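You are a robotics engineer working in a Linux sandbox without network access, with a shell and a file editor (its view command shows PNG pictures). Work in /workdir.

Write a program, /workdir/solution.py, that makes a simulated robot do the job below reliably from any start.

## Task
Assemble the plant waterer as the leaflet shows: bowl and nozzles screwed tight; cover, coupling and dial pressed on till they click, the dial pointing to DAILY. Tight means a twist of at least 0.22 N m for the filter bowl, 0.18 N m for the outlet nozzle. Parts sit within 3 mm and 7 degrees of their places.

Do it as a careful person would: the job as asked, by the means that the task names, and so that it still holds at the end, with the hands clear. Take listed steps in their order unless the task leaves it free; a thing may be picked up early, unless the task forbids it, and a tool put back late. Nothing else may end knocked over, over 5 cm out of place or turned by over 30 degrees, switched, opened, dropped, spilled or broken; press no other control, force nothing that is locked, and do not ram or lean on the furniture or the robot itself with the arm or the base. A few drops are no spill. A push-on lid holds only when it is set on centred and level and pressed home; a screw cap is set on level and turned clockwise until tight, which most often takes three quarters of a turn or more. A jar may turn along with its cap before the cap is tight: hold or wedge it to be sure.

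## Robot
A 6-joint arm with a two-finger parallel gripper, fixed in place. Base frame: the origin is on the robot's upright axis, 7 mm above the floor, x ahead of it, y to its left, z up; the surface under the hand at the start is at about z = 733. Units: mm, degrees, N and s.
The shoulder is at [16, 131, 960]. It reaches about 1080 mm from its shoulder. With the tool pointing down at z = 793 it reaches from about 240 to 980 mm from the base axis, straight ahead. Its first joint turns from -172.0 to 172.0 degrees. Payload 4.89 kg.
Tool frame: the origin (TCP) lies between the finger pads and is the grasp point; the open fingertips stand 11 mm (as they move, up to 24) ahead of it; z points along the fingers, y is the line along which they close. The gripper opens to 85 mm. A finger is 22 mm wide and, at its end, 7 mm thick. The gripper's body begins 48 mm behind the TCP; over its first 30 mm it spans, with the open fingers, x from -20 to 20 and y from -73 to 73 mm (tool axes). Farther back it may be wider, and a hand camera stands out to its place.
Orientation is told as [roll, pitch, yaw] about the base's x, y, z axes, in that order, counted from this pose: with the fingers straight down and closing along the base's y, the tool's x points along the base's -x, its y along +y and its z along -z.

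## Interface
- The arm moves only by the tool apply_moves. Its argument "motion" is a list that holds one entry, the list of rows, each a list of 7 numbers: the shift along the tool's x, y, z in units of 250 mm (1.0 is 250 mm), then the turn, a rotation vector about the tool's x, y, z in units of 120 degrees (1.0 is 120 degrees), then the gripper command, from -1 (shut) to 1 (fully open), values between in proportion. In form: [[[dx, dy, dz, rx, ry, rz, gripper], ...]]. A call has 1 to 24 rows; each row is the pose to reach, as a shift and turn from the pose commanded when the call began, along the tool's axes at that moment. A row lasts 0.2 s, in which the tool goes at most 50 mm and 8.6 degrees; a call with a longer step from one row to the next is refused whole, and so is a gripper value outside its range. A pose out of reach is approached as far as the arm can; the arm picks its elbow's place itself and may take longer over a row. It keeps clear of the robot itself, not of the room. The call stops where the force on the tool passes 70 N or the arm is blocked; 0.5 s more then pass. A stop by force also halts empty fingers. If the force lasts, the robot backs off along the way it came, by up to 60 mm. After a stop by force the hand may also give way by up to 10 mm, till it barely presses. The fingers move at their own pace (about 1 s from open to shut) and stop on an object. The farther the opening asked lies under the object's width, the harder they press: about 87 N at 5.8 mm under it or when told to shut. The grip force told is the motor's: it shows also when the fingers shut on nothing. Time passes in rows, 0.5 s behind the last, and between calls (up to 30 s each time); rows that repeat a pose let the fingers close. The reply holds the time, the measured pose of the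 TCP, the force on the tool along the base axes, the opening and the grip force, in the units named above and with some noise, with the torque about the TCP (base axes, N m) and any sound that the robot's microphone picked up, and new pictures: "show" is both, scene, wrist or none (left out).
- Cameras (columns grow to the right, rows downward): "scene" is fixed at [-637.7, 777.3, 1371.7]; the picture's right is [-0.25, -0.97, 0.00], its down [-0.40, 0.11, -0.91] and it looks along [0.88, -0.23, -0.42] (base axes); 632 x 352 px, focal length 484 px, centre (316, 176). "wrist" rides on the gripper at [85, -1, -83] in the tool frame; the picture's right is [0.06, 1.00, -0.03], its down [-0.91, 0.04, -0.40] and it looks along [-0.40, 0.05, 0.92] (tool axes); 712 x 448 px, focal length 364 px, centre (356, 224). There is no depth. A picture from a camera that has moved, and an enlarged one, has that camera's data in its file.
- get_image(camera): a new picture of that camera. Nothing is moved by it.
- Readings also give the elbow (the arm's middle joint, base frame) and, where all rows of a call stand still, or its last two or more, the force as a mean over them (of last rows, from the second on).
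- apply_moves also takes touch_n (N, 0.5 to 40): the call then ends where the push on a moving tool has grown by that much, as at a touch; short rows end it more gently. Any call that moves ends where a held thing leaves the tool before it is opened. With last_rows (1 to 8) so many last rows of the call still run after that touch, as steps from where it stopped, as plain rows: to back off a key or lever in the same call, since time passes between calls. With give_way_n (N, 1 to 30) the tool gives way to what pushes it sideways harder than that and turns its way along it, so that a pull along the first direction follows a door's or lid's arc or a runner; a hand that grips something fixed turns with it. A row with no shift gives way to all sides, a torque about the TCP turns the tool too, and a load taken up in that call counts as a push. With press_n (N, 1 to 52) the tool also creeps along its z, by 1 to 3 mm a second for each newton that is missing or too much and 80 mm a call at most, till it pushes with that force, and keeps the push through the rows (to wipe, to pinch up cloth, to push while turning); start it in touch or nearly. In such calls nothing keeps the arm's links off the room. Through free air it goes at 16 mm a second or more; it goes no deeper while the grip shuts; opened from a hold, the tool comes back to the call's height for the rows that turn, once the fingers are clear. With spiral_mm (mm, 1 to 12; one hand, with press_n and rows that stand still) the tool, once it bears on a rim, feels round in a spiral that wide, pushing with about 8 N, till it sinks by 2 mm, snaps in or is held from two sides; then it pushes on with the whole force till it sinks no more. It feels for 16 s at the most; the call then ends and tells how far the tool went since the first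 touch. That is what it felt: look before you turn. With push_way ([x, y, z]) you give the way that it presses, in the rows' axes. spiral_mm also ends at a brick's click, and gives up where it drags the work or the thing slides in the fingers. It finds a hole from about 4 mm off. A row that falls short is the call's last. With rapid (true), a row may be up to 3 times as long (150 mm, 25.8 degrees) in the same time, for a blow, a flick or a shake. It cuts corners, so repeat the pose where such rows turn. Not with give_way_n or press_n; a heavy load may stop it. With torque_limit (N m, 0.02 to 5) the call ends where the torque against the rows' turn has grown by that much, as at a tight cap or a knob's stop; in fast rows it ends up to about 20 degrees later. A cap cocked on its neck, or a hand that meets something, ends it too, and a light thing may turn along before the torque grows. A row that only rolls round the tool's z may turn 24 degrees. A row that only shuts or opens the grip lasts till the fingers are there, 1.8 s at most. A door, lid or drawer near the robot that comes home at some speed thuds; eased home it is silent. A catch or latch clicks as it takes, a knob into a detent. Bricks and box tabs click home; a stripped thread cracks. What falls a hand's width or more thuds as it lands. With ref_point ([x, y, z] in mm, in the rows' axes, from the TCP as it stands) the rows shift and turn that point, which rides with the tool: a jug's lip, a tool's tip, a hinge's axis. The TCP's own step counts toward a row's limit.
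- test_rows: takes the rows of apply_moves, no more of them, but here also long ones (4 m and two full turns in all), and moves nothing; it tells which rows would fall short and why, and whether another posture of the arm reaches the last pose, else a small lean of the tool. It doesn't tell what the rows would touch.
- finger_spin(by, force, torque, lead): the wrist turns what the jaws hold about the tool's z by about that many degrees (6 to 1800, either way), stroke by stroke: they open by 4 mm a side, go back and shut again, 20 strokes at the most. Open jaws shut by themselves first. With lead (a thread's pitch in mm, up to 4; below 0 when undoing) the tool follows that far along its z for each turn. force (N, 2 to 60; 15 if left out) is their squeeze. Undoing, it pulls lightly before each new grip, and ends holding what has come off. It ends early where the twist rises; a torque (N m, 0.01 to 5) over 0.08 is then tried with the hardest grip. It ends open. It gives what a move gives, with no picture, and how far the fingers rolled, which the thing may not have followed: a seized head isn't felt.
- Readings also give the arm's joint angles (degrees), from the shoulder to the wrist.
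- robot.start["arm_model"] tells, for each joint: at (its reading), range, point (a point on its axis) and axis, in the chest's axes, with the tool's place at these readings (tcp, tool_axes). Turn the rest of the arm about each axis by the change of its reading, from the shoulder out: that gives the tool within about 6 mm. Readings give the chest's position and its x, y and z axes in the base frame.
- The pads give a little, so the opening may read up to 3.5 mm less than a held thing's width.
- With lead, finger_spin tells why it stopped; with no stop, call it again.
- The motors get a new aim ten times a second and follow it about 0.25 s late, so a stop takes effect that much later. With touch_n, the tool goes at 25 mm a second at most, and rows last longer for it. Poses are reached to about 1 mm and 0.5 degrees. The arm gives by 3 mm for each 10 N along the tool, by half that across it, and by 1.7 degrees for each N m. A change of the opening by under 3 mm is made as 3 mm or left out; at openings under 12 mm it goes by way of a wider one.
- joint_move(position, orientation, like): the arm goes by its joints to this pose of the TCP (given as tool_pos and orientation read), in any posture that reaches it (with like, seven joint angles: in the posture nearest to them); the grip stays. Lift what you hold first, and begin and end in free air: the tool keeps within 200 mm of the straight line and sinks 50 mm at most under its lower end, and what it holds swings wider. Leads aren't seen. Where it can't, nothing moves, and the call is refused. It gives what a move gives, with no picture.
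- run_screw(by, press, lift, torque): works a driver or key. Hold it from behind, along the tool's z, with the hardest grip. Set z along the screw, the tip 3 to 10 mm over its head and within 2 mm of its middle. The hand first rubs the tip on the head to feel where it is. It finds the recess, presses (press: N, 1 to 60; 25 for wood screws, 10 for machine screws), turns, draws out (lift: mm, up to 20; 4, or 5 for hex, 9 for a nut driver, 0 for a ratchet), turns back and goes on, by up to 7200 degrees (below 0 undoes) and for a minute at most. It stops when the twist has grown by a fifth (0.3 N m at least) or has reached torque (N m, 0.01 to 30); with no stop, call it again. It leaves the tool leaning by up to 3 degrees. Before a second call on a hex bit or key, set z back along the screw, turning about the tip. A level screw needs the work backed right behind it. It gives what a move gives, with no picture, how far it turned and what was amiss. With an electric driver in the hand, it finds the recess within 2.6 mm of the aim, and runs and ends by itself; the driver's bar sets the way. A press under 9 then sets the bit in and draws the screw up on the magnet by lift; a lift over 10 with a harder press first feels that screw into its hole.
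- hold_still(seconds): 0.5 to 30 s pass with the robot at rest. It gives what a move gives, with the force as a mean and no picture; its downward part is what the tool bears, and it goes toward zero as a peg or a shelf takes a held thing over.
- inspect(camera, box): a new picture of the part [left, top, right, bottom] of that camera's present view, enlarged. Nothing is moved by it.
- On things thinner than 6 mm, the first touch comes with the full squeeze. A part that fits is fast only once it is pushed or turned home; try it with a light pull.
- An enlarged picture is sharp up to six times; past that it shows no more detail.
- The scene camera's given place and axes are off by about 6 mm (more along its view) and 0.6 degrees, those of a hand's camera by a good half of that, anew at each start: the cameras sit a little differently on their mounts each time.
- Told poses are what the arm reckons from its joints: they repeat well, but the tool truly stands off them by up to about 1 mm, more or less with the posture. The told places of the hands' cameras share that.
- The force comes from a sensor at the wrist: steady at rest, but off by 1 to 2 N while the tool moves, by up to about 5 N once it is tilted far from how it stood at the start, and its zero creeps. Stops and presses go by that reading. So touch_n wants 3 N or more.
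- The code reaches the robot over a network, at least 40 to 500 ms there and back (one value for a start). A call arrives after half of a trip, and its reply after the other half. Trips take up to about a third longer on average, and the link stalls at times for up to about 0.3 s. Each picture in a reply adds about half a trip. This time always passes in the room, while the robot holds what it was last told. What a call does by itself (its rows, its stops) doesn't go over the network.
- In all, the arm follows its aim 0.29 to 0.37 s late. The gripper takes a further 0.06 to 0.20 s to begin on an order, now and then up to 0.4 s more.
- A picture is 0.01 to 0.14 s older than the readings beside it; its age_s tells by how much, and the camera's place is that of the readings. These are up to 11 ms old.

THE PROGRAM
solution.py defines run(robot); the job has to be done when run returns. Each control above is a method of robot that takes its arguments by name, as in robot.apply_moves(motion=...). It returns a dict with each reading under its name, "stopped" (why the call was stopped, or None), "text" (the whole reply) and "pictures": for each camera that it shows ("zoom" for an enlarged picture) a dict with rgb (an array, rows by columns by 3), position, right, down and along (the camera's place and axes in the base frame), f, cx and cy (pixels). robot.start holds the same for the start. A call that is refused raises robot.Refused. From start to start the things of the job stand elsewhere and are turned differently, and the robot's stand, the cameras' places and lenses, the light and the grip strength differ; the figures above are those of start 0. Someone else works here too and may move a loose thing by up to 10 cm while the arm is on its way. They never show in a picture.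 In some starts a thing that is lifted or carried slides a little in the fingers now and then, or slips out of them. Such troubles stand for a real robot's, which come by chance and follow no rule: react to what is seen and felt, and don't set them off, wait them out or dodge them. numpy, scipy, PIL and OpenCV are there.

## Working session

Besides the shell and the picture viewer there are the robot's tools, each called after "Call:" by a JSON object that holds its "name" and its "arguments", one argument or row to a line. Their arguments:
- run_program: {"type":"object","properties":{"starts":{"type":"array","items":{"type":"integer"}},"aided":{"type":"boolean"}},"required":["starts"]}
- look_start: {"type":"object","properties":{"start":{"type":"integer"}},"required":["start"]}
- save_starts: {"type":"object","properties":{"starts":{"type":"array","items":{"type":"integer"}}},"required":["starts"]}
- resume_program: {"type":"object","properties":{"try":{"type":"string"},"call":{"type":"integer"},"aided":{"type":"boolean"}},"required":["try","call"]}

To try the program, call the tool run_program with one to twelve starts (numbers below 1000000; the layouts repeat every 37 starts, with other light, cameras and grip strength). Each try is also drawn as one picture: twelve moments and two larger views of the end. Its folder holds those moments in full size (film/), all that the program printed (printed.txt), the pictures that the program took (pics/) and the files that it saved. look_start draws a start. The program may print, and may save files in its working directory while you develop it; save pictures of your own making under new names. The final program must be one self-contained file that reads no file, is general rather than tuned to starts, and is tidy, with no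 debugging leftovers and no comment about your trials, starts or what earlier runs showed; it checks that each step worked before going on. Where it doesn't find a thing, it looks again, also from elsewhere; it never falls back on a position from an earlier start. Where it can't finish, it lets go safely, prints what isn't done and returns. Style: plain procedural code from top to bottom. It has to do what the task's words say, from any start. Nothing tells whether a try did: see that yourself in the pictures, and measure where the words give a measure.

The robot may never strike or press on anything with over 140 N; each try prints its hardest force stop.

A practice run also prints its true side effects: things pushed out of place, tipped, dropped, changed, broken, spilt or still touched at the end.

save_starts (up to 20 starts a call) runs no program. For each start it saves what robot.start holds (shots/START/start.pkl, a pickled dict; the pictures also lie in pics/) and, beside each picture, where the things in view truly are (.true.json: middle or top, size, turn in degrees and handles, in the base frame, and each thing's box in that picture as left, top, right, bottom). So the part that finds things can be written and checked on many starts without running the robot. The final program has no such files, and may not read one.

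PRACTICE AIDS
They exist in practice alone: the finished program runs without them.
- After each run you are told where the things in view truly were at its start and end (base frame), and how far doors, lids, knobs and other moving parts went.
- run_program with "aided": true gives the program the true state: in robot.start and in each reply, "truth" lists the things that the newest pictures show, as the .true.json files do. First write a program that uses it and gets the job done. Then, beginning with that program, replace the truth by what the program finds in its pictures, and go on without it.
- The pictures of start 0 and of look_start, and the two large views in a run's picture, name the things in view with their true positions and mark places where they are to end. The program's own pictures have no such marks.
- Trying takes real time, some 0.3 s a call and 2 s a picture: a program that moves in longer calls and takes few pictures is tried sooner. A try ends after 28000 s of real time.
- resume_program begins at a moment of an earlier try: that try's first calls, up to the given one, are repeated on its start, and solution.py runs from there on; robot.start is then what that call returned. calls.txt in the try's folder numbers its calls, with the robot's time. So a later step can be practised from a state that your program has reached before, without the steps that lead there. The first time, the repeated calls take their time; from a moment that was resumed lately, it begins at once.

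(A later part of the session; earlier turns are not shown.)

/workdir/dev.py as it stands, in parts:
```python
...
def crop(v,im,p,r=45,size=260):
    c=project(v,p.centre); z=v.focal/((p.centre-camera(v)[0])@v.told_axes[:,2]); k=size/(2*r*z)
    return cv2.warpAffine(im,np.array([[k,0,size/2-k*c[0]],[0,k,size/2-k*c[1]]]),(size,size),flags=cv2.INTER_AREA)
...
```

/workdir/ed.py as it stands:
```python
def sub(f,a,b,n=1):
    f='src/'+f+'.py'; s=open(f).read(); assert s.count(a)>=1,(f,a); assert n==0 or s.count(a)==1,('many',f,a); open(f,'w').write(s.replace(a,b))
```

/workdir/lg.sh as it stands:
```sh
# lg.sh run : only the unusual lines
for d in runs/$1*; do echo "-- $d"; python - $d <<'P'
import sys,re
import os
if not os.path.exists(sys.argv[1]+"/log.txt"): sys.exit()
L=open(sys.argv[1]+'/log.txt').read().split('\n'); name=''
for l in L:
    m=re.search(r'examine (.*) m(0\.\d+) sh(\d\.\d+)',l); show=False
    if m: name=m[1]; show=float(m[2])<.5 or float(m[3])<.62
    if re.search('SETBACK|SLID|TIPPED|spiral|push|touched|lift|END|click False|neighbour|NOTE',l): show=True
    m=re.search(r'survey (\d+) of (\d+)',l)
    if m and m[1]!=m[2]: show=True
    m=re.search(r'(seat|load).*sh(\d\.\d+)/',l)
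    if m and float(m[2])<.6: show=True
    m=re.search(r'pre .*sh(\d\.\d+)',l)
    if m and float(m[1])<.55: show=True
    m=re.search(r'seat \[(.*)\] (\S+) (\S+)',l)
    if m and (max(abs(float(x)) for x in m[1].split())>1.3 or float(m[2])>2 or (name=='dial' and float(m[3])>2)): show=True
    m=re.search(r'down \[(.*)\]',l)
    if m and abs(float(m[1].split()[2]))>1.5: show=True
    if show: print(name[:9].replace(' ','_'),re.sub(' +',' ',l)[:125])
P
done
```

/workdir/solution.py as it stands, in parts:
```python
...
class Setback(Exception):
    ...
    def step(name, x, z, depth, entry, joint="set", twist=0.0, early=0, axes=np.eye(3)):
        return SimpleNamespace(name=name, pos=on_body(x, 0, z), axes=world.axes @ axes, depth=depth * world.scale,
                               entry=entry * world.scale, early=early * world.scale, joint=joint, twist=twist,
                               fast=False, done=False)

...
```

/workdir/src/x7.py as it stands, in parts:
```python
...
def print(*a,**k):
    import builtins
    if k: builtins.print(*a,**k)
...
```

```bash
cd /workdir; cat runs/0{28,29,30,31,32}_start*/trace.txt | grep -o "heard: [a-z, ]*" | sort | uniq -c; cat runs/0{28,29,30,31,32}_start*/trace.txt | grep "finger_spin {'by': 900" | grep -o "stopped: .*" | sort | uniq -c; sh lg.sh 032 | grep -v "END\|spiral\|SLID\|doubted\|coupling does not" | cut -c1-100; python drops.py 32
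```

```text
      1 heard: pop
     70 heard: snap
      9 heard: snap 
      1 heard: thud
      1 heard: thud 
      1 heard: thud, thud
    140 stopped: the twist at the wrist rose to the torque asked for
-- runs/032_start44
seal 42c143 seat [0.1 0.7 1.6] 0.0 0.0 sh0.90/0.90
bowl 56c185 pick lean60 hold24 w39 play4 c2.2+0.0+0.0 roll0 pre [-0.0 -0.1 -0.0] sh0.00
bowl 56c185 SETBACK the bowl is not where it was
bowl 58c192 seat [0.7 -0.2 1.3] 0.0 0.0 sh0.21/0.21
-- runs/032_start45
bowl 57c204 load [1.0 0.3 0.2] [0.1 2.6 0.7] sh0.58/0.58 f37 
nozzle 170c659 pick lean50 hold11 w24 play4 c4.9+0.9+0.0 roll-0 pre [0.4 0.5 0.0] sh0.17
nozzle 170c659 SETBACK the nozzle is not where it was
nozzle 172c666 seat [-0.0 -0.2 0.7] 0.0 0.0 sh0.36/0.36
-- runs/032_start46
bowl 56c192 SETBACK the arm was stopped on its way: stopped in row 19: the held thing left the tool;
bowl 58c199 seat [-0.1 -0.3 1.3] 0.0 0.0 sh0.45/0.45
bowl 84c280 seat [-0.0 0.3 1.3] 0.0 0.1 sh0.53/0.53
nozzle 168c617 load [0.3 -0.2 -1.6] [-0.1 3.1 -0.4] sh0.93/0.93 f42 TIPPED
nozzle 204c760 load [-1.3 -0.2 0.9] [0.0 -4.6 -0.2] sh0.90/0.90 f46 TIPPED
dial 228c870 seat [0.0 -0.0 1.7] 0.0 0.2 sh0.90/0.90
coupling 233c891 SETBACK the arm was stopped on its way: stopped in row 5: the held thing left the t
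coupling 235c898 seat [-0.2 1.6 3.3] 0.0 0.0 sh0.36/0.36
-- runs/032_start48
bowl 56c194 SETBACK the arm was stopped on its way: stopped in row 23: the held thing left the tool;
bowl 58c201 seat [0.7 -0.0 0.3] 0.0 0.0 sh0.36/0.36
bowl 85c276 examine bowl m0.77 sh0.61 [-0.5 0.5 1.2] z 1.2 tilt 0
nozzle 187c679 NOTE cap called wrong
nozzle 189c687 SETBACK the nozzle does not sit right
nozzle 215c761 SETBACK the arm was stopped on its way: stopped in row 24: the held thing left the to
nozzle 218c776 NOTE unscrew [-0.6 0.4 12.3] 24.3
-- runs/032_start51
bowl 66c237 seat [0.0 0.0 1.5] 0.0 0.0 sh0.76/0.76
red_dripp 107c394 pick lean0 hold5 w15 play4 c8.5+0.0+1.3 roll-0 pre [0.0 -0.0 -0.0] sh0.00
red_dripp 107c394 SETBACK the red dripper is not where it was
red_dripp 109c401 seat [-0.3 1.1 -3.7] 0.0 0.0 sh0.65/0.65
nozzle 163c578 examine nozzle m0.47 sh0.89 [0.4 0.8 0.5] z 0.5 tilt 90
nozzle 184c659 examine nozzle m0.48 sh0.92 [0.5 -2.1 -0.8] z 0.2 tilt 90
-- runs/032_start60
bowl 55c189 examine bowl m0.77 sh0.54 [-0.2 -0.2 0.4] z 0.4 tilt 90
032:46 bowl [ 164 -134  124] v 98 -> [17 43]
032:46 coupling [145 120 122] v 56 -> [-29  21]
032:48 bowl [ 401 -160   77] v 41 -> [ 6 46]
032:48 nozzle [-200 -111  152] v 110 -> [-80 -39]
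```

```bash
cd /workdir && ls && cat fin.py && grep -n "0.45\|0\.54" src/k_steps.py src/j*.py | head -20
```

```text
cal.pkl
dev.py
drops.py
ed.py
ex.sh
fin.py
gt.pkl
lg.sh
marg.py
mk.sh
mont.py
pics
res.py
runs
sb.py
shots
sl.sh
sm.py
solution.py
src
st.sh
start0
sv.py
t1.py
t2.py
t3.py
t4.py
t5.py
t6.py
t7.py
t8.py
t9.py
t_chain.py
t_cov.py
t_dim.py
t_flip.py
t_ik.py
t_plan.py
t_rec.py
t_rec2.py
t_seal.py
trc.sh
tt.py
u.py
v
# fin.py [out] : the final build, without the development lines
import glob,sys,ast,re,builtins
s=''.join(l for f in sorted(glob.glob('/workdir/src/[a-w]_*.py')) for l in open(f) if not l.rstrip().endswith('#DEV'))
open(sys.argv[1] if len(sys.argv)>1 else '/workdir/solution.py','w').write(s)
t=ast.parse(s); names=lambda n,c:{x.id for x in ast.walk(n) if isinstance(x,ast.Name) and isinstance(x.ctx,c)}
top={n.name for n in t.body if isinstance(n,(ast.FunctionDef,ast.ClassDef))}|{x for n in t.body if isinstance(n,ast.Assign) for g in n.targets for x in names(g,ast.Store)}|{a.asname or a.name for n in t.body if isinstance(n,(ast.Import,ast.ImportFrom)) for a in n.names}
print('unused',top-names(t,ast.Load)-{'run'})
for f in t.body:
    if isinstance(f,ast.FunctionDef):
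        loc=names(f,ast.Store)|{a.arg for a in ast.walk(f) if isinstance(a,ast.arg)}|{g.name for g in ast.walk(f) if isinstance(g,ast.FunctionDef) and g is not f}
        u=loc-names(f,ast.Load)-{'_'}; m=names(f,ast.Load)-loc-top-set(dir(builtins)); sh=loc&top
        if u or m or sh: print(f.name,'unused',u or '','undefined',m or '','shadows',sh or '')
at=lambda c:{x.attr for x in ast.walk(t) if isinstance(x,ast.Attribute) and isinstance(x.ctx,c)}
print('attrs never read',at(ast.Store)-at(ast.Load))
print(s.count('\n'),'lines; long:',[k+1 for k,l in enumerate(s.split('\n')) if len(l)>120])
src/k_steps.py:204:    enough = 0.45 if step.fast else 0.68 if step.name == "battery" else 0.54
```

```bash
cd /workdir && wc -l src/*.py && cat src/k_steps.py
```

```text
   210 src/a_arm.py
   109 src/b_cam.py
   226 src/c_space.py
   154 src/d_body.py
   108 src/e_parts.py
   328 src/f_find.py
   124 src/g_examine.py
   118 src/h_grasp.py
   203 src/i_handle.py
   101 src/j_fit.py
   307 src/k_steps.py
    18 src/x1.py
    49 src/x2.py
    42 src/x3.py
    12 src/x4.py
     3 src/x5.py
    15 src/x6.py
    40 src/x7.py
    10 src/x8.py
    55 src/x_base.py
    32 src/x_log.py
  2264 total


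# ---------------------------------------------------------------- fitting the parts

LOOSE_JOINTS = ("lay", "set")


def leaflet_steps():
    """The parts in the leaflet's order.

    x, z: the foot's place on the body. depth: how far over that place the part can first meet something.
    entry: how far over it the part has passed the last rim. early: how far over it the fingers may let go.
    twist: what makes it tight. fast: whether it has been felt to be tight or heard to click.
    """
    def step(name, x, z, depth, entry, joint="set", twist=0.0, early=0, axes=np.eye(3)):
        return SimpleNamespace(name=name, pos=on_body(x, 0, z), axes=world.axes @ axes, depth=depth * world.scale,
                               entry=entry * world.scale, early=early * world.scale, joint=joint, twist=twist,
                               fast=False, done=False)

    return [step("seal", FILTER_X, BODY_TOP, 24, 10, "lay", early=25),
            step("screen", FILTER_X, NECK_TOP, 12, 8),
            step("bowl", FILTER_X, 43, 57, 11, "screw", 0.22),
            step("battery", BATTERY_HOLES[0], 37, 33, 29, early=14),
            step("battery", BATTERY_HOLES[1], 87.5, 33, 29, early=14, axes=turn((0, 1, 0), 180)),
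            step("cover", 0, 55, 33, 12, "click"),
            *(step(colour + " dripper", x, 40, 12, 9) for colour, x in zip(DRIPPER_COLOURS, OUTLETS)),
            *(step("nozzle", x, 42, 19, 8.5, "screw", 0.18) for x in OUTLETS),
            step("dial", DIAL_X, 40, 10, 7, "click", axes=turn(UP, -90)),
            step("coupling", INLET_X, 43, 22, 17, "click")]


def steps_left():
    return [step for step in world.steps if not step.done]


def height_over(step):
    return held_part().pos[2] - step.pos[2]


def bring_over(step, axes):
    """Brings the held part to just over the first thing that it can meet at its place."""
    pos, rot = pose_for((step.pos, axes))
    travel(pos + (step.depth + 28) * UP, rot)
    check_load()
    pos, rot = pose_for((step.pos, axes))
    lean = angle_between(rot[:, 2], -UP)
    if (min(room_at(pos + (step.early + 1) * UP, rot, arm.width, obstacles())) < 0
            or lean > {"click": 8, "screw": 3}.get(step.joint, 70)):
        raise Setback(f"the {step.name} has slid too far in the fingers")
    if move(pos + (step.depth + 6) * UP, rot, step=4, touch_n=4)["stopped"]:
        move(arm.pos + 25 * UP, step=8)
        raise Setback(f"the {step.name} was stopped over its place")
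    settle(pos, rot, max(arm.load.pos, 2 * arm.load.centre - arm.load.pos, key=lambda end: end[2]))


def insert(step, axes):
    """Lowers the held part past the rims of its place, feeling round if it lands on one."""
    arm.clicked = False
    for _ in range(3):
        bring_over(step, axes)
        feel_by(-(height_over(step) + 3) * UP)
        log('  put',world.settled,held_part().pos-step.pos,arm.force); take_view(step.pos+15*UP,80) #DEV
        for _ in range(2):
            if holding() and height_over(step) > step.entry and not arm.clicked:
                press_down(9, spiral_mm=4)
                log('  spiral',held_part().pos-step.pos,arm.force) #DEV
        if not holding():
            raise Setback(f"the {step.name} has slipped out of the fingers")
        if arm.clicked or height_over(step) < step.entry + 1.5:
            return
        move(arm.pos + (step.depth + 28 - height_over(step)) * UP, step=5)
    raise Setback(f"the {step.name} does not go onto its place")


def reach_down_to(point, width, yaw):
    """Lowers the empty fingers, opened to a width, till their tips are at a point or touch something.

    Gives the tool's position with the tips at the point.
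    """
    rot = min((hand_down(heading(world.axes[:, 0]) + yaw + flip) for flip in (0, 180)),
              key=lambda rot: abs(wrist_roll(point, rot)))
    pos = point + tip_length(width) * UP
    travel(pos + 26 * UP, rot)
    set_opening(width)
    settle(pos, rot, tip_length(width) * UP)
    feel_by(at_height(arm.pos, pos[2]) - arm.pos, step=2)
    return pos


def back_off_to(pos):
    if arm.force[2] > 5:
        press_down(2)
    move(pos, step=5)


def push_seal(z, opening, yaw, most):
    """Pushes the seal's top down to a height on the body, with the fingertips, and tells whether it got there."""
    pos = reach_down_to(on_body(FILTER_X, 0, z) - UP, opening * world.scale, yaw)
    log('  seal',arm.pos-pos,round(arm.width/world.scale,1),world.settled) #DEV
    if z == NECK_TOP and arm.pos[2] - pos[2] > 4:
        middle = at_height(pos, arm.pos[2])
        rub = [(middle + 2.2 * level(yaw), arm.rot) for yaw in range(0, 400, 20)] + [(middle, arm.rot)] * 2
        send(rub, press_n=6)
        log('   press',arm.pos-pos,arm.force) #DEV
    for force in range(12, most + 1, 12):
        if arm.pos[2] - pos[2] > 1.8:
            press_down(force)
            log('   press',arm.pos-pos,arm.force) #DEV
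    there = arm.pos[2] - pos[2] < 2.3
    back_off_to(pos + 26 * UP)
    return there


def seat_seal(step):
    """Centres the seal on the filter's neck, starts it level and pushes it down until it lies flat both ways."""
    seal = KINDS["seal"]
    for most in (36, 48, 48):
        for yaw in (45, 135):
            pos = reach_down_to(step.pos + 2 * UP, (2 * seal.radius + 18) * world.scale, yaw)
            set_opening(2 * seal.radius * world.scale + 0.5)
            log('  centre',arm.pos-pos,arm.width/world.scale); take_view(step.pos,70) #DEV
            set_opening(arm.width + 8)
            move(pos + 26 * UP, step=8)
        if any(push_seal(NECK_TOP, 26, yaw, most) for yaw in (135, 45)):
            flat = 0
            for yaw in (135, 45, 135, 45):
                flat = (flat + 1) * push_seal(BODY_TOP + seal.height, 2 * seal.through + 3, yaw, 48)
                if flat == 2:
                    return


def press_home(step):
    """Presses on a part's top with the fingertips, harder and harder, and tells whether it has gone home."""
    arm.clicked = False
    top = step.pos + KINDS[step.name].height * world.scale * max(step.axes[2, 2], 0) * UP
    pos = reach_down_to(top - UP, 0, 0)
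    log('  top',arm.pos-pos) #DEV
    for force in (12, 25, 40, 52, 52):
        press_down(force)
        home = arm.clicked or (step.joint == "set" and arm.pos[2] - pos[2] < 2.2)
        if home:
            break
    else:
        move(arm.pos - 3 * UP, step=0.5)
        home = arm.clicked
    log('  click',home,force,arm.pos-pos,arm.force) #DEV
    back_off_to(pos + 26 * UP)
    return home


def screw_tight(step):
    """Turns the part between the fingers clockwise until it takes half as much again as the twist asked for."""
    return "torque asked for" in spin_on(by=900, force=20, torque=1.5 * step.twist, lead=2)


def put_on(step, axes):
    """Fits the held part and lets go of it."""
    if step.joint == "lay":
        bring_over(step, axes)
        feel_by(-6 * UP)
        let_go()
        seat_seal(step)
        return
    insert(step, axes)
    if step.joint == "screw":
        step.fast = screw_tight(step)
    short = height_over(step)
    log('  home',step.fast,arm.clicked,held_part().pos-step.pos) #DEV
    let_go()
    if step.joint == "click":
        step.fast = arm.clicked or press_home(step)
    elif step.joint == "set" and short > 1.8:
        press_home(step)


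def ring_tones(part, views, radius):
    """The logarithm of the colour on a ring round a part's top."""
    ring = circle(2 * part.centre - part.pos, radius * world.scale, 48, part.axes)[:, :3]
    return np.median([np.log(sample(view.image, project(view, ring)[None])[0] + 15) for view in views], axis=(0, 1))


def has_own_colour(part, views):
    """Tells the seal and the drippers from their empty seats on the green body, whose edges are much like theirs."""
    if part.name == "seal":
        return (ring_tones(part, views, 18.7) - ring_tones(part, views, 29)) @ (-1, 2, -1) < -0.11
    return "dripper" not in part.name or max(ring_tones(part, views, 4) - ring_tones(part, views, 16)) > 0.25


def look_at_place(step, axes):
    """The part as it is seen at or over its place, or None if it is not there."""
    part, views = replace_loose(None, make_part(step.name, step.pos, axes)), []
    for pose in two_viewpoints(part):
        travel(*pose)
        views.append(close_view(part))
    replace_loose(part)
    seen, share = measured(part, views, obstacles())
    first=share #DEV
    if share < 0.75:
        other, better = best_of([measured(make_part(step.name, step.pos + z * UP, axes), views, obstacles())
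                                 for z in np.arange(3, step.entry + 6, 3)], 1)[0]
        if better > share + 0.08:
            seen, share = other, better
    log('  seat',(seen.pos-step.pos)@world.axes/world.scale,round(angle_between(seen.axes[:,2],axes[:,2]),1),round(angle_between(seen.axes[:,0],axes[:,0]),1),f'sh{first:.2f}/{share:.2f}') #DEV
    enough = 0.45 if step.fast else 0.68 if step.name == "battery" else 0.54
    return seen if share > enough and has_own_colour(seen, views) else None


def sits_right(part, step):
    turned = angle_between(part.axes[:, 0], step.axes[:, 0]) * (step.name == "dial")
    tilted = angle_between(part.axes[:, 2], step.axes[:, 2])
    return np.linalg.norm(part.pos - step.pos) < 2.8 and max(turned, tilted) < 5.5


def tick_off(step, axes):
    """Counts a step as done if its part is seen to sit right and is fast where it has to be. Gives the part as seen."""
    part, loose = look_at_place(step, axes), step.joint in LOOSE_JOINTS
    if part and loose and part.pos[2] - step.pos[2] > 1.8:
        if step.joint == "lay":
            seat_seal(step)
        else:
            press_home(step)
        part = look_at_place(step, axes)
    step.done = bool(part and (loose or step.fast) and sits_right(part, step))
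    if step.done:
        part.step = step
        world.fitted.append(part)
    else:
        replace_loose(None, part)
    return part


def do_step(step):
    axes = fetch(step)
    put_on(step, axes)
    if tick_off(step, axes) is None:
        raise Setback(f"the {step.name} is not at its place")
    if not step.done:
        raise Setback(f"the {step.name} does not sit right")


# ---------------------------------------------------------------- the whole job

def unscrew(part):
    """Takes a cap that sits wrong off its thread, puts it down and tells whether the fingers could get at it."""
    plan = best_grasp(part, from_above(part, True, 0, part.kind.free * world.scale), [(part.pos, part.axes)])
    if plan:
        pick(part, plan[0], threaded=True)
        empty_hand()
    return plan is not None


def check_body():
    """Looks at the place of the step in hand and at the parts that a knock may have taken off the body again."""
    step = steps_left()[0]
    there = tick_off(step, step.axes)
    caps = [part for part in world.fitted if part.step.fast]
    if not step.done:
        step.fast = False
        if there and not (step.joint == "screw" and unscrew(there)):
            caps.append(there)
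    for part in [part for part in world.fitted if part.step.joint == "set" and part.step is not step]:
        if all(np.linalg.norm((cap.pos - part.pos)[:2]) > 20 for cap in caps):
            world.fitted = [other for other in world.fitted if other is not part]
            part.step.done = False
            tick_off(part.step, part.step.axes)


def assemble():
    """Does the steps in their order. After a setback it frees the hand, looks everything over and tries again."""
    setbacks = 0
    for _ in range(TRIES_IN_ALL):
        try:
            if not world.steps:
                measure_body()
                world.steps = leaflet_steps()
            if setbacks and world.surveys:
                empty_hand()
                rise()
                check_body()
            if not steps_left():
                return
            if setbacks or not world.surveys:
                rise()
                survey()
                log('survey',len(world.loose),'of',len(steps_left())+1) #DEV
            do_step(steps_left()[0])
            setbacks = 0
        except (Setback, arm.robot.Refused, np.linalg.LinAlgError, cv2.error) as setback:
            print("Setback:", setback)
            log('SETBACK',setback) #DEV
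            setbacks += 1
            if setbacks == TRIES_PER_STEP:
                return


def run(robot):
    set_up_arm(robot)
    world.loose, world.fitted, world.scenery, world.steps, world.failed_grasps, world.surveys = [], [], [], [], [], 0
    assemble()
    empty_hand()
    rise()
    if not world.steps:
        print("Nothing is done: the waterer's body was not found.")
    elif steps_left():
        print("Not fitted:", ", ".join(step.name for step in steps_left()))
    else:
        print("The waterer is assembled.")
```

```bash
cd /workdir && python - <<'E'
from ed import sub
sub('k_steps','enough = 0.45 if step.fast','enough = 0.40 if step.fast')
E
python fin.py && grep -n "DEV\|log(\|open(\|truth" solution.py | head; python -c "import solution"; sed -n 1,60p solution.py
```

```text
unused set()
assemble unused  undefined {'setback'} shadows 
attrs never read set()
1955 lines; long: []
272:        view.tones = cv2.GaussianBlur(np.log(view.image + 25), (0, 0), 0.9)
602:    red, green, blue = np.moveaxis(np.log(image / np.median(image[away < max(250, away.min() + 50)], axis=0)), 2, 0)
830:    tones = np.log(cv2.GaussianBlur(view.image, (0, 0), 0.7) + 10)
915:        tones = cv2.GaussianBlur(np.log(view.image + 25), (0, 0), 0.7)
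1086:        contrast = cv2.morphologyEx(cv2.GaussianBlur(np.log(view.image + 10), (0, 0), 1.2), cv2.MORPH_GRADIENT,
1175:        red, _, blue = np.log(sample(view.image, pixels[None])[0] + 10).T
1196:    return np.log((outer + 10) / (inner + 10))
1831:    return np.median([np.log(sample(view.image, project(view, ring)[None])[0] + 15) for view in views], axis=(0, 1))
"""Assembles the plant waterer in the leaflet's order, guided by the wrist camera and by touch."""
from functools import cache
from itertools import chain, combinations, product
from types import SimpleNamespace

import cv2
import numpy as np
from scipy.ndimage import grey_opening
from scipy.spatial.transform import Rotation

UP = np.array([0.0, 0.0, 1.0])
FINGERS_DOWN = np.diag([-1.0, 1.0, -1.0])
ROUGH_TABLE_Z = 733.0
SHOULDER_MEETS_BODY = -11.0
TRIES_PER_STEP, TRIES_IN_ALL = 7, 40

# The body's frame lies on the table under the battery box: x toward the outlets, y away from DAILY.
# All sizes are nominal ones in mm; the scale that is measured on the body holds for the parts too.
BODY_X = (-160, 300)
INLET_X, FILTER_X, DIAL_X = -135, -75, 58
BODY_TOP, NECK_TOP = 38, 50
BATTERY_HOLES = (-13, 13)
OUTLETS = (110, 162, 214, 266)
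TABLE = np.array([(-530, -365), (665, 490)])
LEAFLET_LEAN = 30

arm = SimpleNamespace()
world = SimpleNamespace()


class Setback(Exception):
    """A step has not worked."""


# ---------------------------------------------------------------- geometry

def unit(v):
    v = np.asarray(v, float)
    return v / np.maximum(np.linalg.norm(v, axis=-1, keepdims=True), 1e-12)


def turn(axis, degrees):
    return Rotation.from_rotvec(unit(axis) * np.radians(degrees)).as_matrix()


def turn_by(vector):
    return Rotation.from_rotvec(np.radians(vector)).as_matrix()


def turn_vector(matrix):
    return np.degrees(Rotation.from_matrix(matrix).as_rotvec())


def angle_between(a, b):
    return float(np.degrees(np.arccos(np.clip(unit(a) @ unit(b), -1, 1))))


def swing(a, b):
    """The shortest turn that takes direction a to direction b."""
    axis = np.cross(a, b)
```

Call:
{"name": "run_program", "arguments": {
  "starts": [24,25,26,27,28,29]
}}

```text
start 24: the program ran to its end; ended at 2376 s after 865 calls; force stops 0; side effects: none; picture: runs/033_start24/film.png
truly, at the start (base frame, mm): filter seal middle [407.0, 673.0, 759.0], turned 140.0 degrees; filter screen middle [612.0, 94.0, 762.0], turned -32.0 degrees; timer battery middle [296.0, 414.0, 763.0], turned -178.0 degrees; timer battery middle [349.0, 765.0, 769.0], turned -110.0 degrees; blue dripper middle [511.0, 609.0, 748.0], turned -127.0 degrees; red dripper middle [256.0, 487.0, 748.0], turned -28.0 degrees; yellow dripper middle [312.0, 492.0, 748.0], turned 78.0 degrees; white dripper middle [623.0, 492.0, 748.0], turned 115.0 degrees; filter bowl middle [895.0, -24.0, 759.0], turned 96.0 degrees; battery cover middle [719.0, 530.0, 756.0], turned -19.0 degrees; timer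 dial middle [617.0, 185.0, 747.0], turned 24.0 degrees; hose coupling middle [880.0, 234.0, 753.0], turned -3.0 degrees; outlet nozzle middle [699.0, 304.0, 750.0], turned 104.0 degrees; outlet nozzle middle [749.0, 244.0, 751.0], turned -53.0 degrees; outlet nozzle middle [765.0, 315.0, 751.0], turned 10.0 degrees; outlet nozzle middle [780.0, 130.0, 751.0], turned 20.0 degrees
truly, at the end (base frame, mm): filter seal middle [477.0, 476.0, 778.0], turned 62.0 degrees; filter bowl middle [477.0, 476.0, 814.0], turned -127.0 degrees; battery cover middle [522.0, 417.0, 812.0], turned 128.0 degrees; timer dial middle [558.0, 372.0, 786.0], turned -53.0 degrees; hose coupling middle [440.0, 523.0, 805.0], turned -138.0 degrees; outlet nozzle middle [685.0, 210.0, 798.0], turned 130.0 degrees; outlet nozzle middle [653.0, 250.0, 798.0], turned 156.0 degrees; outlet nozzle middle [622.0, 291.0, 798.0], turned 123.0 degrees; outlet nozzle middle [590.0, 331.0, 798.0], turned 133.0 degrees; parts block middle [352.0, 696.0, 751.0], turned -57.0 degrees; glazed planter middle [553.0, 894.0, 810.0], turned -72.0 degrees; leaflet middle [856.0, 613.0, 862.0], turned -48.0 degrees
The waterer is assembled.

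start 25: the program ran to its end; ended at 2229 s after 862 calls; force stops 0; side effects: none; picture: runs/033_start25/film.png
truly, at the start (base frame, mm): filter seal middle [253.0, 579.0, 770.0], turned 163.0 degrees; filter screen middle [748.0, 392.0, 773.0], turned -160.0 degrees; timer battery middle [474.0, 631.0, 773.0], turned -92.0 degrees; timer battery middle [147.0, 594.0, 779.0], turned 91.0 degrees; blue dripper middle [405.0, 709.0, 759.0], turned -106.0 degrees; red dripper middle [408.0, 349.0, 759.0], turned -27.0 degrees; yellow dripper middle [524.0, 710.0, 759.0], turned -10.0 degrees; white dripper middle [295.0, 778.0, 759.0], turned -143.0 degrees; filter bowl middle [757.0, 192.0, 769.0], turned -160.0 degrees; battery cover middle [923.0, 292.0, 767.0], turned 33.0 degrees; timer dial middle [568.0, 289.0, 758.0], turned 139.0 degrees; hose coupling middle [395.0, 842.0, 763.0], turned 132.0 degrees; outlet nozzle middle [536.0, 594.0, 762.0], turned -71.0 degrees; outlet nozzle middle [669.0, 450.0, 762.0], turned 150.0 degrees; outlet nozzle middle [602.0, 180.0, 762.0], turned 169.0 degrees; outlet nozzle middle [755.0, 498.0, 762.0], turned -41.0 degrees
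truly, at the end (base frame, mm): filter seal middle [412.0, 523.0, 788.0], turned -133.0 degrees; filter bowl middle [411.0, 523.0, 823.0], turned 46.0 degrees; battery cover middle [468.0, 479.0, 821.0], turned -38.0 degrees; hose coupling middle [366.0, 559.0, 815.0], turned -138.0 degrees; outlet nozzle middle [591.0, 382.0, 807.0], turned -42.0 degrees; outlet nozzle middle [630.0, 351.0, 807.0], turned -42.0 degrees; outlet nozzle middle [552.0, 413.0, 807.0], turned -116.0 degrees; outlet nozzle middle [670.0, 321.0, 807.0], turned -20.0 degrees; parts block middle [203.0, 556.0, 762.0], turned -4.0 degrees; leaflet middle [717.0, 752.0, 886.0], turned -44.0 degrees; glazed planter middle [355.0, 958.0, 821.0], turned 18.0 degrees
The waterer is assembled.

start 26: the program ran to its end; ended at 2919 s after 1073 calls; force stops 0; side effects: none; picture: runs/033_start26/film.png
truly, at the start (base frame, mm): filter seal middle [453.0, 596.0, 757.0], turned -75.0 degrees; filter screen middle [531.0, 273.0, 760.0], turned 176.0 degrees; timer battery middle [476.0, 329.0, 760.0], turned 155.0 degrees; timer battery middle [431.0, 694.0, 766.0], turned -75.0 degrees; blue dripper middle [537.0, 377.0, 746.0], turned -56.0 degrees; red dripper middle [523.0, 552.0, 746.0], turned -114.0 degrees; yellow dripper middle [723.0, 402.0, 746.0], turned 127.0 degrees; white dripper middle [497.0, 457.0, 746.0], turned 76.0 degrees; filter bowl middle [944.0, 149.0, 756.0], turned 22.0 degrees; battery cover middle [804.0, 366.0, 754.0], turned 109.0 degrees; timer dial middle [1026.0, -27.0, 745.0], turned 144.0 degrees; hose coupling middle [670.0, 662.0, 751.0], turned -128.0 degrees; outlet nozzle middle [695.0, 475.0, 749.0], turned -110.0 degrees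; outlet nozzle middle [921.0, 258.0, 749.0], turned 83.0 degrees; outlet nozzle middle [949.0, 354.0, 749.0], turned -151.0 degrees; outlet nozzle middle [862.0, 59.0, 749.0], turned 0.0 degrees
truly, at the end (base frame, mm): filter seal middle [568.0, 462.0, 774.0], turned 39.0 degrees; filter bowl middle [568.0, 462.0, 808.0], turned 155.0 degrees; battery cover middle [613.0, 407.0, 806.0], turned -51.0 degrees; timer dial middle [647.0, 366.0, 782.0], turned -50.0 degrees; hose coupling middle [532.0, 505.0, 800.0], turned -150.0 degrees; outlet nozzle middle [740.0, 253.0, 793.0], turned -92.0 degrees; outlet nozzle middle [709.0, 291.0, 793.0], turned -119.0 degrees; outlet nozzle middle [771.0, 216.0, 793.0], turned -122.0 degrees; outlet nozzle middle [678.0, 328.0, 793.0], turned -55.0 degrees; parts block middle [414.0, 631.0, 749.0], turned -75.0 degrees
Setback: the nozzle did not come along
Setback: the arm was stopped on its way: stopped in row 8: the held thing left the tool; the commanded pose is now the measured one
The waterer is assembled.

start 27: the program ran to its end; ended at 2306 s after 880 calls; force stops 0; side effects: none; picture: runs/033_start27/film.png
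truly, at the start (base frame, mm): filter seal middle [227.0, 693.0, 770.0], turned 130.0 degrees; filter screen middle [364.0, 327.0, 773.0], turned -61.0 degrees; timer battery middle [100.0, 541.0, 774.0], turned 176.0 degrees; timer battery middle [176.0, 782.0, 779.0], turned 156.0 degrees; blue dripper middle [403.0, 705.0, 759.0], turned 116.0 degrees; red dripper middle [259.0, 528.0, 759.0], turned -51.0 degrees; yellow dripper middle [280.0, 755.0, 759.0], turned -28.0 degrees; white dripper middle [151.0, 615.0, 759.0], turned 121.0 degrees; filter bowl middle [673.0, 178.0, 769.0], turned -59.0 degrees; battery cover middle [893.0, 126.0, 767.0], turned -156.0 degrees; timer dial middle [732.0, 134.0, 758.0], turned -79.0 degrees; hose coupling middle [866.0, 337.0, 764.0], turned -57.0 degrees; outlet nozzle middle [792.0, 254.0, 762.0], turned 87.0 degrees; outlet nozzle middle [575.0, 514.0, 762.0], turned -100.0 degrees; outlet nozzle middle [480.0, 669.0, 762.0], turned 83.0 degrees; outlet nozzle middle [636.0, 585.0, 762.0], turned 33.0 degrees
truly, at the end (base frame, mm): filter seal middle [364.0, 527.0, 788.0], turned 57.0 degrees; filter bowl middle [363.0, 527.0, 823.0], turned -112.0 degrees; battery cover middle [418.0, 481.0, 821.0], turned -40.0 degrees; timer dial middle [461.0, 445.0, 796.0], turned -41.0 degrees; hose coupling middle [320.0, 564.0, 814.0], turned -148.0 degrees; outlet nozzle middle [499.0, 413.0, 807.0], turned -120.0 degrees; outlet nozzle middle [575.0, 349.0, 807.0], turned -101.0 degrees; outlet nozzle middle [537.0, 381.0, 807.0], turned -151.0 degrees; outlet nozzle middle [613.0, 318.0, 807.0], turned -92.0 degrees; parts block middle [182.0, 716.0, 762.0], turned -54.0 degrees; leaflet middle [696.0, 723.0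, 875.0], turned -40.0 degrees
The waterer is assembled.

start 28: the program ran to its end; ended at 2631 s after 1015 calls; force stops 0; side effects: none; picture: runs/033_start28/film.png
truly, at the start (base frame, mm): filter seal middle [832.0, 351.0, 754.0], turned -61.0 degrees; filter screen middle [735.0, -290.0, 757.0], turned -172.0 degrees; timer battery middle [597.0, 15.0, 757.0], turned -148.0 degrees; timer battery middle [787.0, 443.0, 763.0], turned -61.0 degrees; blue dripper middle [709.0, 150.0, 743.0], turned -42.0 degrees; red dripper middle [965.0, 271.0, 743.0], turned -9.0 degrees; yellow dripper middle [862.0, -15.0, 743.0], turned -102.0 degrees; white dripper middle [995.0, 25.0, 743.0], turned -10.0 degrees; filter bowl middle [907.0, -352.0, 753.0], turned 78.0 degrees; battery cover middle [923.0, -449.0, 751.0], turned 54.0 degrees; timer dial middle [949.0, -38.0, 742.0], turned 64.0 degrees; hose coupling middle [919.0, 154.0, 747.0], turned -27.0 degrees; outlet nozzle middle [938.0, -180.0, 746.0], turned 165.0 degrees; outlet nozzle middle [677.0, -50.0, 746.0], turned 103.0 degrees; outlet nozzle middle [773.0, -438.0, 746.0], turned 81.0 degrees; outlet nozzle middle [888.0, -126.0, 746.0], turned -30.0 degrees
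truly, at the end (base frame, mm): filter seal middle [810.0, 117.0, 772.0], turned 176.0 degrees; filter bowl middle [810.0, 117.0, 806.0], turned -69.0 degrees; battery cover middle [808.0, 46.0, 804.0], turned -91.0 degrees; timer dial middle [806.0, -9.0, 780.0], turned -91.0 degrees; hose coupling middle [811.0, 174.0, 798.0], turned 148.0 degrees; outlet nozzle middle [803.0, -157.0, 791.0], turned -91.0 degrees; outlet nozzle middle [804.0, -108.0, 791.0], turned -39.0 degrees; outlet nozzle middle [805.0, -58.0, 791.0], turned -111.0 degrees; outlet nozzle middle [801.0, -206.0, 791.0], turned -85.0 degrees; parts block middle [786.0, 377.0, 746.0], turned -61.0 degrees; leaflet middle [1149.0, -73.0, 866.0], turned -95.0 degrees
Setback: the white dripper can't be seen from near by
Setback: the nozzle is not where it was
The waterer is assembled.

start 29: the program ran to its end; ended at 2836 s after 1003 calls; force stops 0; side effects: none; picture: runs/033_start29/film.png
truly, at the start (base frame, mm): filter seal middle [386.0, 716.0, 751.0], turned 136.0 degrees; filter screen middle [750.0, 354.0, 754.0], turned -150.0 degrees; timer battery middle [550.0, 723.0, 755.0], turned -140.0 degrees; timer battery middle [317.0, 790.0, 760.0], turned 92.0 degrees; blue dripper middle [294.0, 448.0, 741.0], turned 177.0 degrees; red dripper middle [421.0, 511.0, 741.0], turned 35.0 degrees; yellow dripper middle [679.0, 577.0, 741.0], turned -64.0 degrees; white dripper middle [521.0, 773.0, 741.0], turned 166.0 degrees; filter bowl middle [688.0, 9.0, 751.0], turned 173.0 degrees; battery cover middle [816.0, 287.0, 748.0], turned 114.0 degrees; timer dial middle [855.0, -13.0, 739.0], turned 166.0 degrees; hose coupling middle [573.0, 595.0,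 745.0], turned 128.0 degrees; outlet nozzle middle [667.0, 523.0, 743.0], turned 90.0 degrees; outlet nozzle middle [663.0, 262.0, 744.0], turned -137.0 degrees; outlet nozzle middle [642.0, 203.0, 743.0], turned 102.0 degrees; outlet nozzle middle [893.0, 342.0, 743.0], turned -55.0 degrees
truly, at the end (base frame, mm): filter seal middle [501.0, 516.0, 769.0], turned 44.0 degrees; filter bowl middle [501.0, 516.0, 803.0], turned -156.0 degrees; battery cover middle [549.0, 464.0, 801.0], turned -47.0 degrees; timer dial middle [587.0, 424.0, 777.0], turned -46.0 degrees; hose coupling middle [462.0, 557.0, 795.0], turned -168.0 degrees; outlet nozzle middle [654.0, 353.0, 788.0], turned -141.0 degrees; outlet nozzle middle [720.0, 281.0, 788.0], turned 76.0 degrees; outlet nozzle middle [687.0, 317.0, 788.0], turned 61.0 degrees; outlet nozzle middle [620.0, 389.0, 788.0], turned -19.0 degrees; parts block middle [334.0, 727.0, 743.0], turned -44.0 degrees; leaflet middle [814.0, 706.0, 861.0], turned -47.0 degrees
Setback: the nozzle is not where it was
Setback: the arm was stopped on its way: stopped in row 6: the held thing left the tool; the commanded pose is now the measured one
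The waterer is assembled.
```

View /workdir/runs/033_start25/film.png

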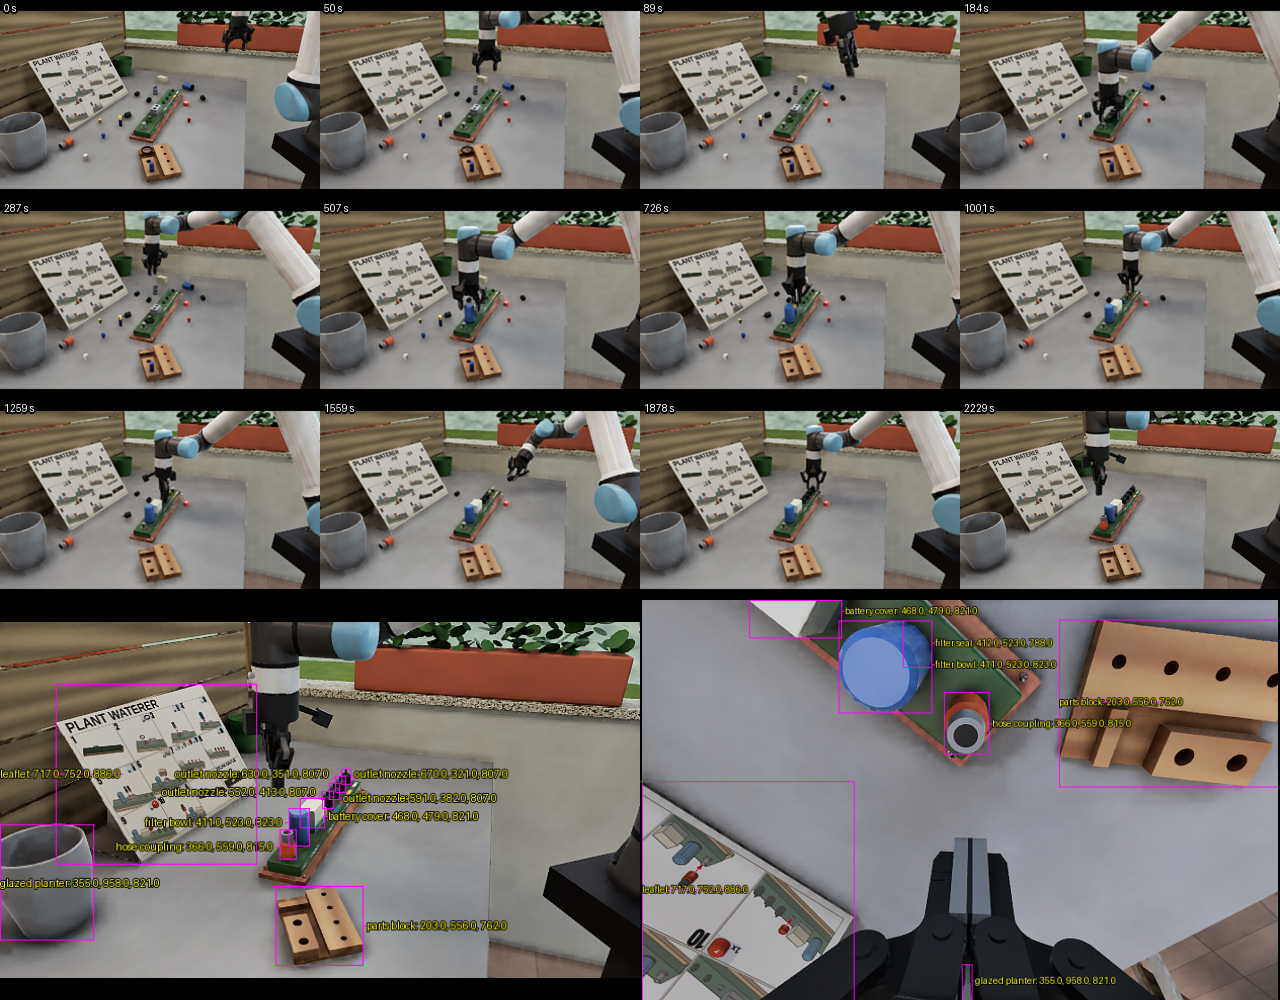

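```bash
cd /workdir; ls runs/033_start25 runs/033_start25/film; ls runs/033_start25/pics | tail -20; tail -30 runs/033_start25/calls.txt; cp solution.py /workdir/final_v1.py
```

```text
runs/033_start25:
calls.txt
film
film.png
pics
printed.txt
solution.py

runs/033_start25/film:
00_0s.png
01_50s.png
02_89s.png
03_184s.png
04_287s.png
05_507s.png
06_726s.png
07_1001s.png
08_1259s.png
09_1559s.png
10_1878s.png
11_2229s.png
864_zoom.json
864_zoom.png
873_zoom.json
873_zoom.png
880_wrist.json
880_wrist.png
881_zoom.json
881_zoom.png
884_wrist.json
884_wrist.png
885_zoom.json
885_zoom.png
890_zoom.json
890_zoom.png
900_zoom.json
900_zoom.png
922_zoom.json
922_zoom.png
925_zoom.json
925_zoom.png
833 2164.2 s apply_moves
834 2166.3 s apply_moves
835 2171.6 s apply_moves
836 2173.1 s apply_moves
837 2173.1 s inspect
838 2175.5 s apply_moves
839 2177.2 s apply_moves
840 2178.9 s apply_moves
841 2184.4 s apply_moves
842 2185.6 s apply_moves
843 2187.1 s apply_moves
844 2189.3 s apply_moves
845 2190.7 s apply_moves
846 2192.5 s apply_moves
847 2194.2 s apply_moves
848 2195.9 s apply_moves
849 2199.8 s apply_moves
850 2202.1 s apply_moves
851 2204.4 s apply_moves
852 2206.7 s apply_moves
853 2209.0 s apply_moves
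854 2211.3 s apply_moves
855 2213.5 s apply_moves
856 2215.0 s apply_moves
857 2217.5 s apply_moves
858 2217.6 s inspect
859 2223.2 s apply_moves
860 2224.8 s apply_moves
861 2224.9 s inspect
862 2228.5 s apply_moves
```

```bash
cd /workdir && cat > lastpics.py <<'E'
import sys,glob,re
from PIL import Image,ImageDraw
d=sys.argv[1]; n=int(sys.argv[2]); cols=int(sys.argv[3]); s=int(sys.argv[4])
fs=sorted(glob.glob(d+'/pics/*.png'),key=lambda f:int(re.findall(r'(\d+)_[a-z]+\.png',f)[0]))
print(len(fs)); fs=fs[-n:]
im=Image.new('RGB',(cols*s,((len(fs)+cols-1)//cols)*s))
for k,f in enumerate(fs):
    a=Image.open(f).convert('RGB'); a.thumbnail((s,s)); ImageDraw.Draw(a).text((2,2),f.split('/')[-1],fill=(255,255,0)); im.paste(a,((k%cols)*s,(k//cols)*s))
im.save('v/a.png')
E
python lastpics.py runs/033_start25 15 5 280
```

```text
204
```

View /workdir/v/a.png

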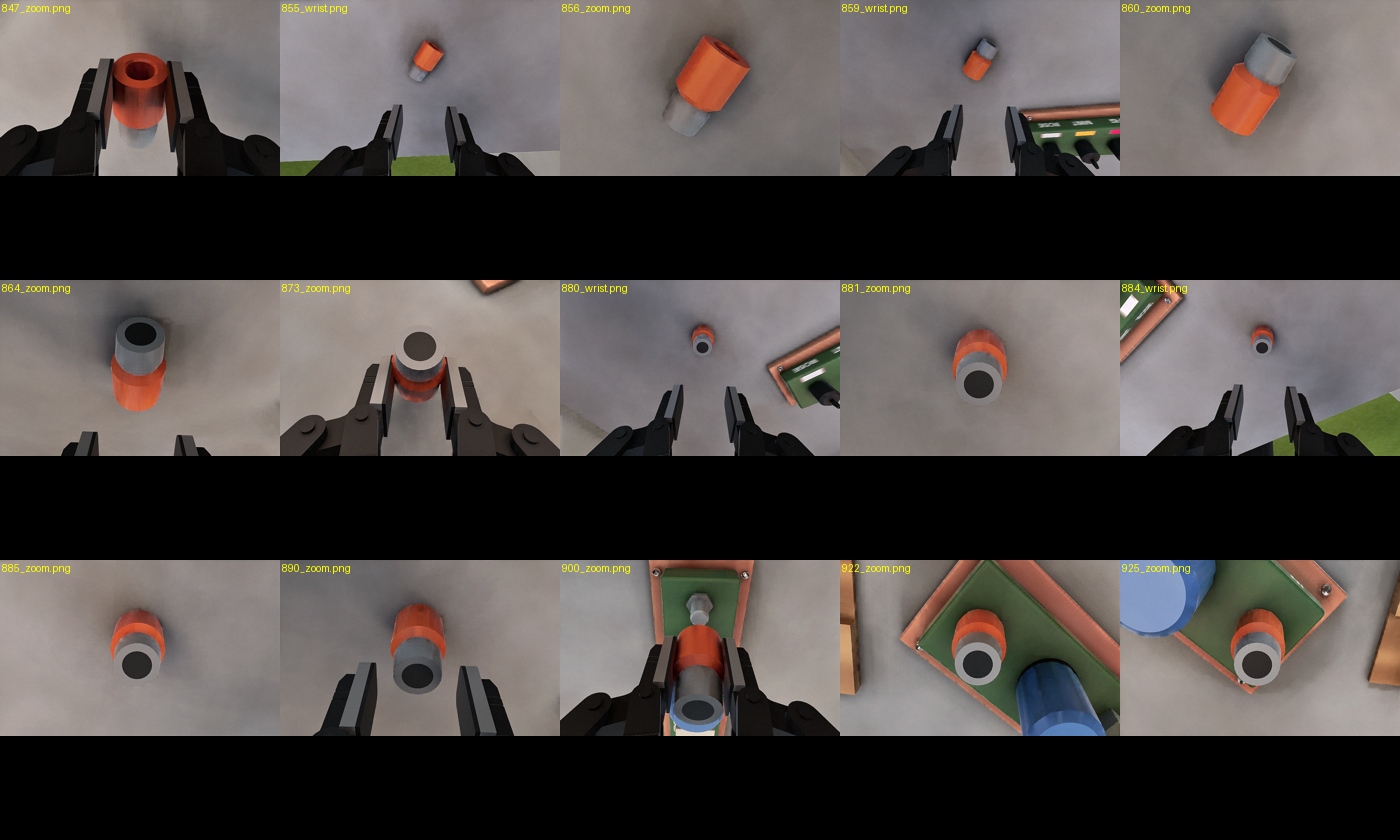

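```bash
cd /workdir && cat > checks.py <<'E'
import sys,glob,re
from PIL import Image,ImageDraw
rows=[]
for d in sys.argv[1:]:
    num=lambda f:int(re.findall(r'(\d+)_[a-z]+\.png',f)[0])
    fs=sorted(glob.glob(d+'/pics/*.png'),key=num)
    z=lambda k:'zoom' in fs[k]
    sel=[fs[k] for k in range(2,len(fs)) if z(k) and z(k-1) and z(k-2) and num(fs[k])-num(fs[k-1])<=6 and num(fs[k-1])-num(fs[k-2])>7]
    print(d,len(sel)); rows.append((d,sel))
s=165; cols=9
n=sum((len(r[1])+cols-1)//cols for r in rows)
im=Image.new('RGB',(cols*s,n*s)); y=0
for d,sel in rows:
    for k,f in enumerate(sel):
        a=Image.open(f).convert('RGB'); w,h=a.size; a=a.crop(((w-h)//2,0,(w+h)//2,h)).resize((s,s),Image.LANCZOS)
        ImageDraw.Draw(a).text((2,2),d[-2:]+':'+f.split('/')[-1][:-9],fill=(255,255,0)); im.paste(a,((k%cols)*s,(y+k//cols)*s))
    y+=(len(sel)+cols-1)//cols
im.save('v/a.png')
E
python checks.py runs/033_start24 runs/033_start25 runs/033_start26; cp v/a.png v/c1.png; python checks.py runs/033_start27 runs/033_start28 runs/033_start29; cp v/a.png v/c2.png
```

```text
runs/033_start24 16
runs/033_start25 15
runs/033_start26 16
runs/033_start27 15
runs/033_start28 15
runs/033_start29 17
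```

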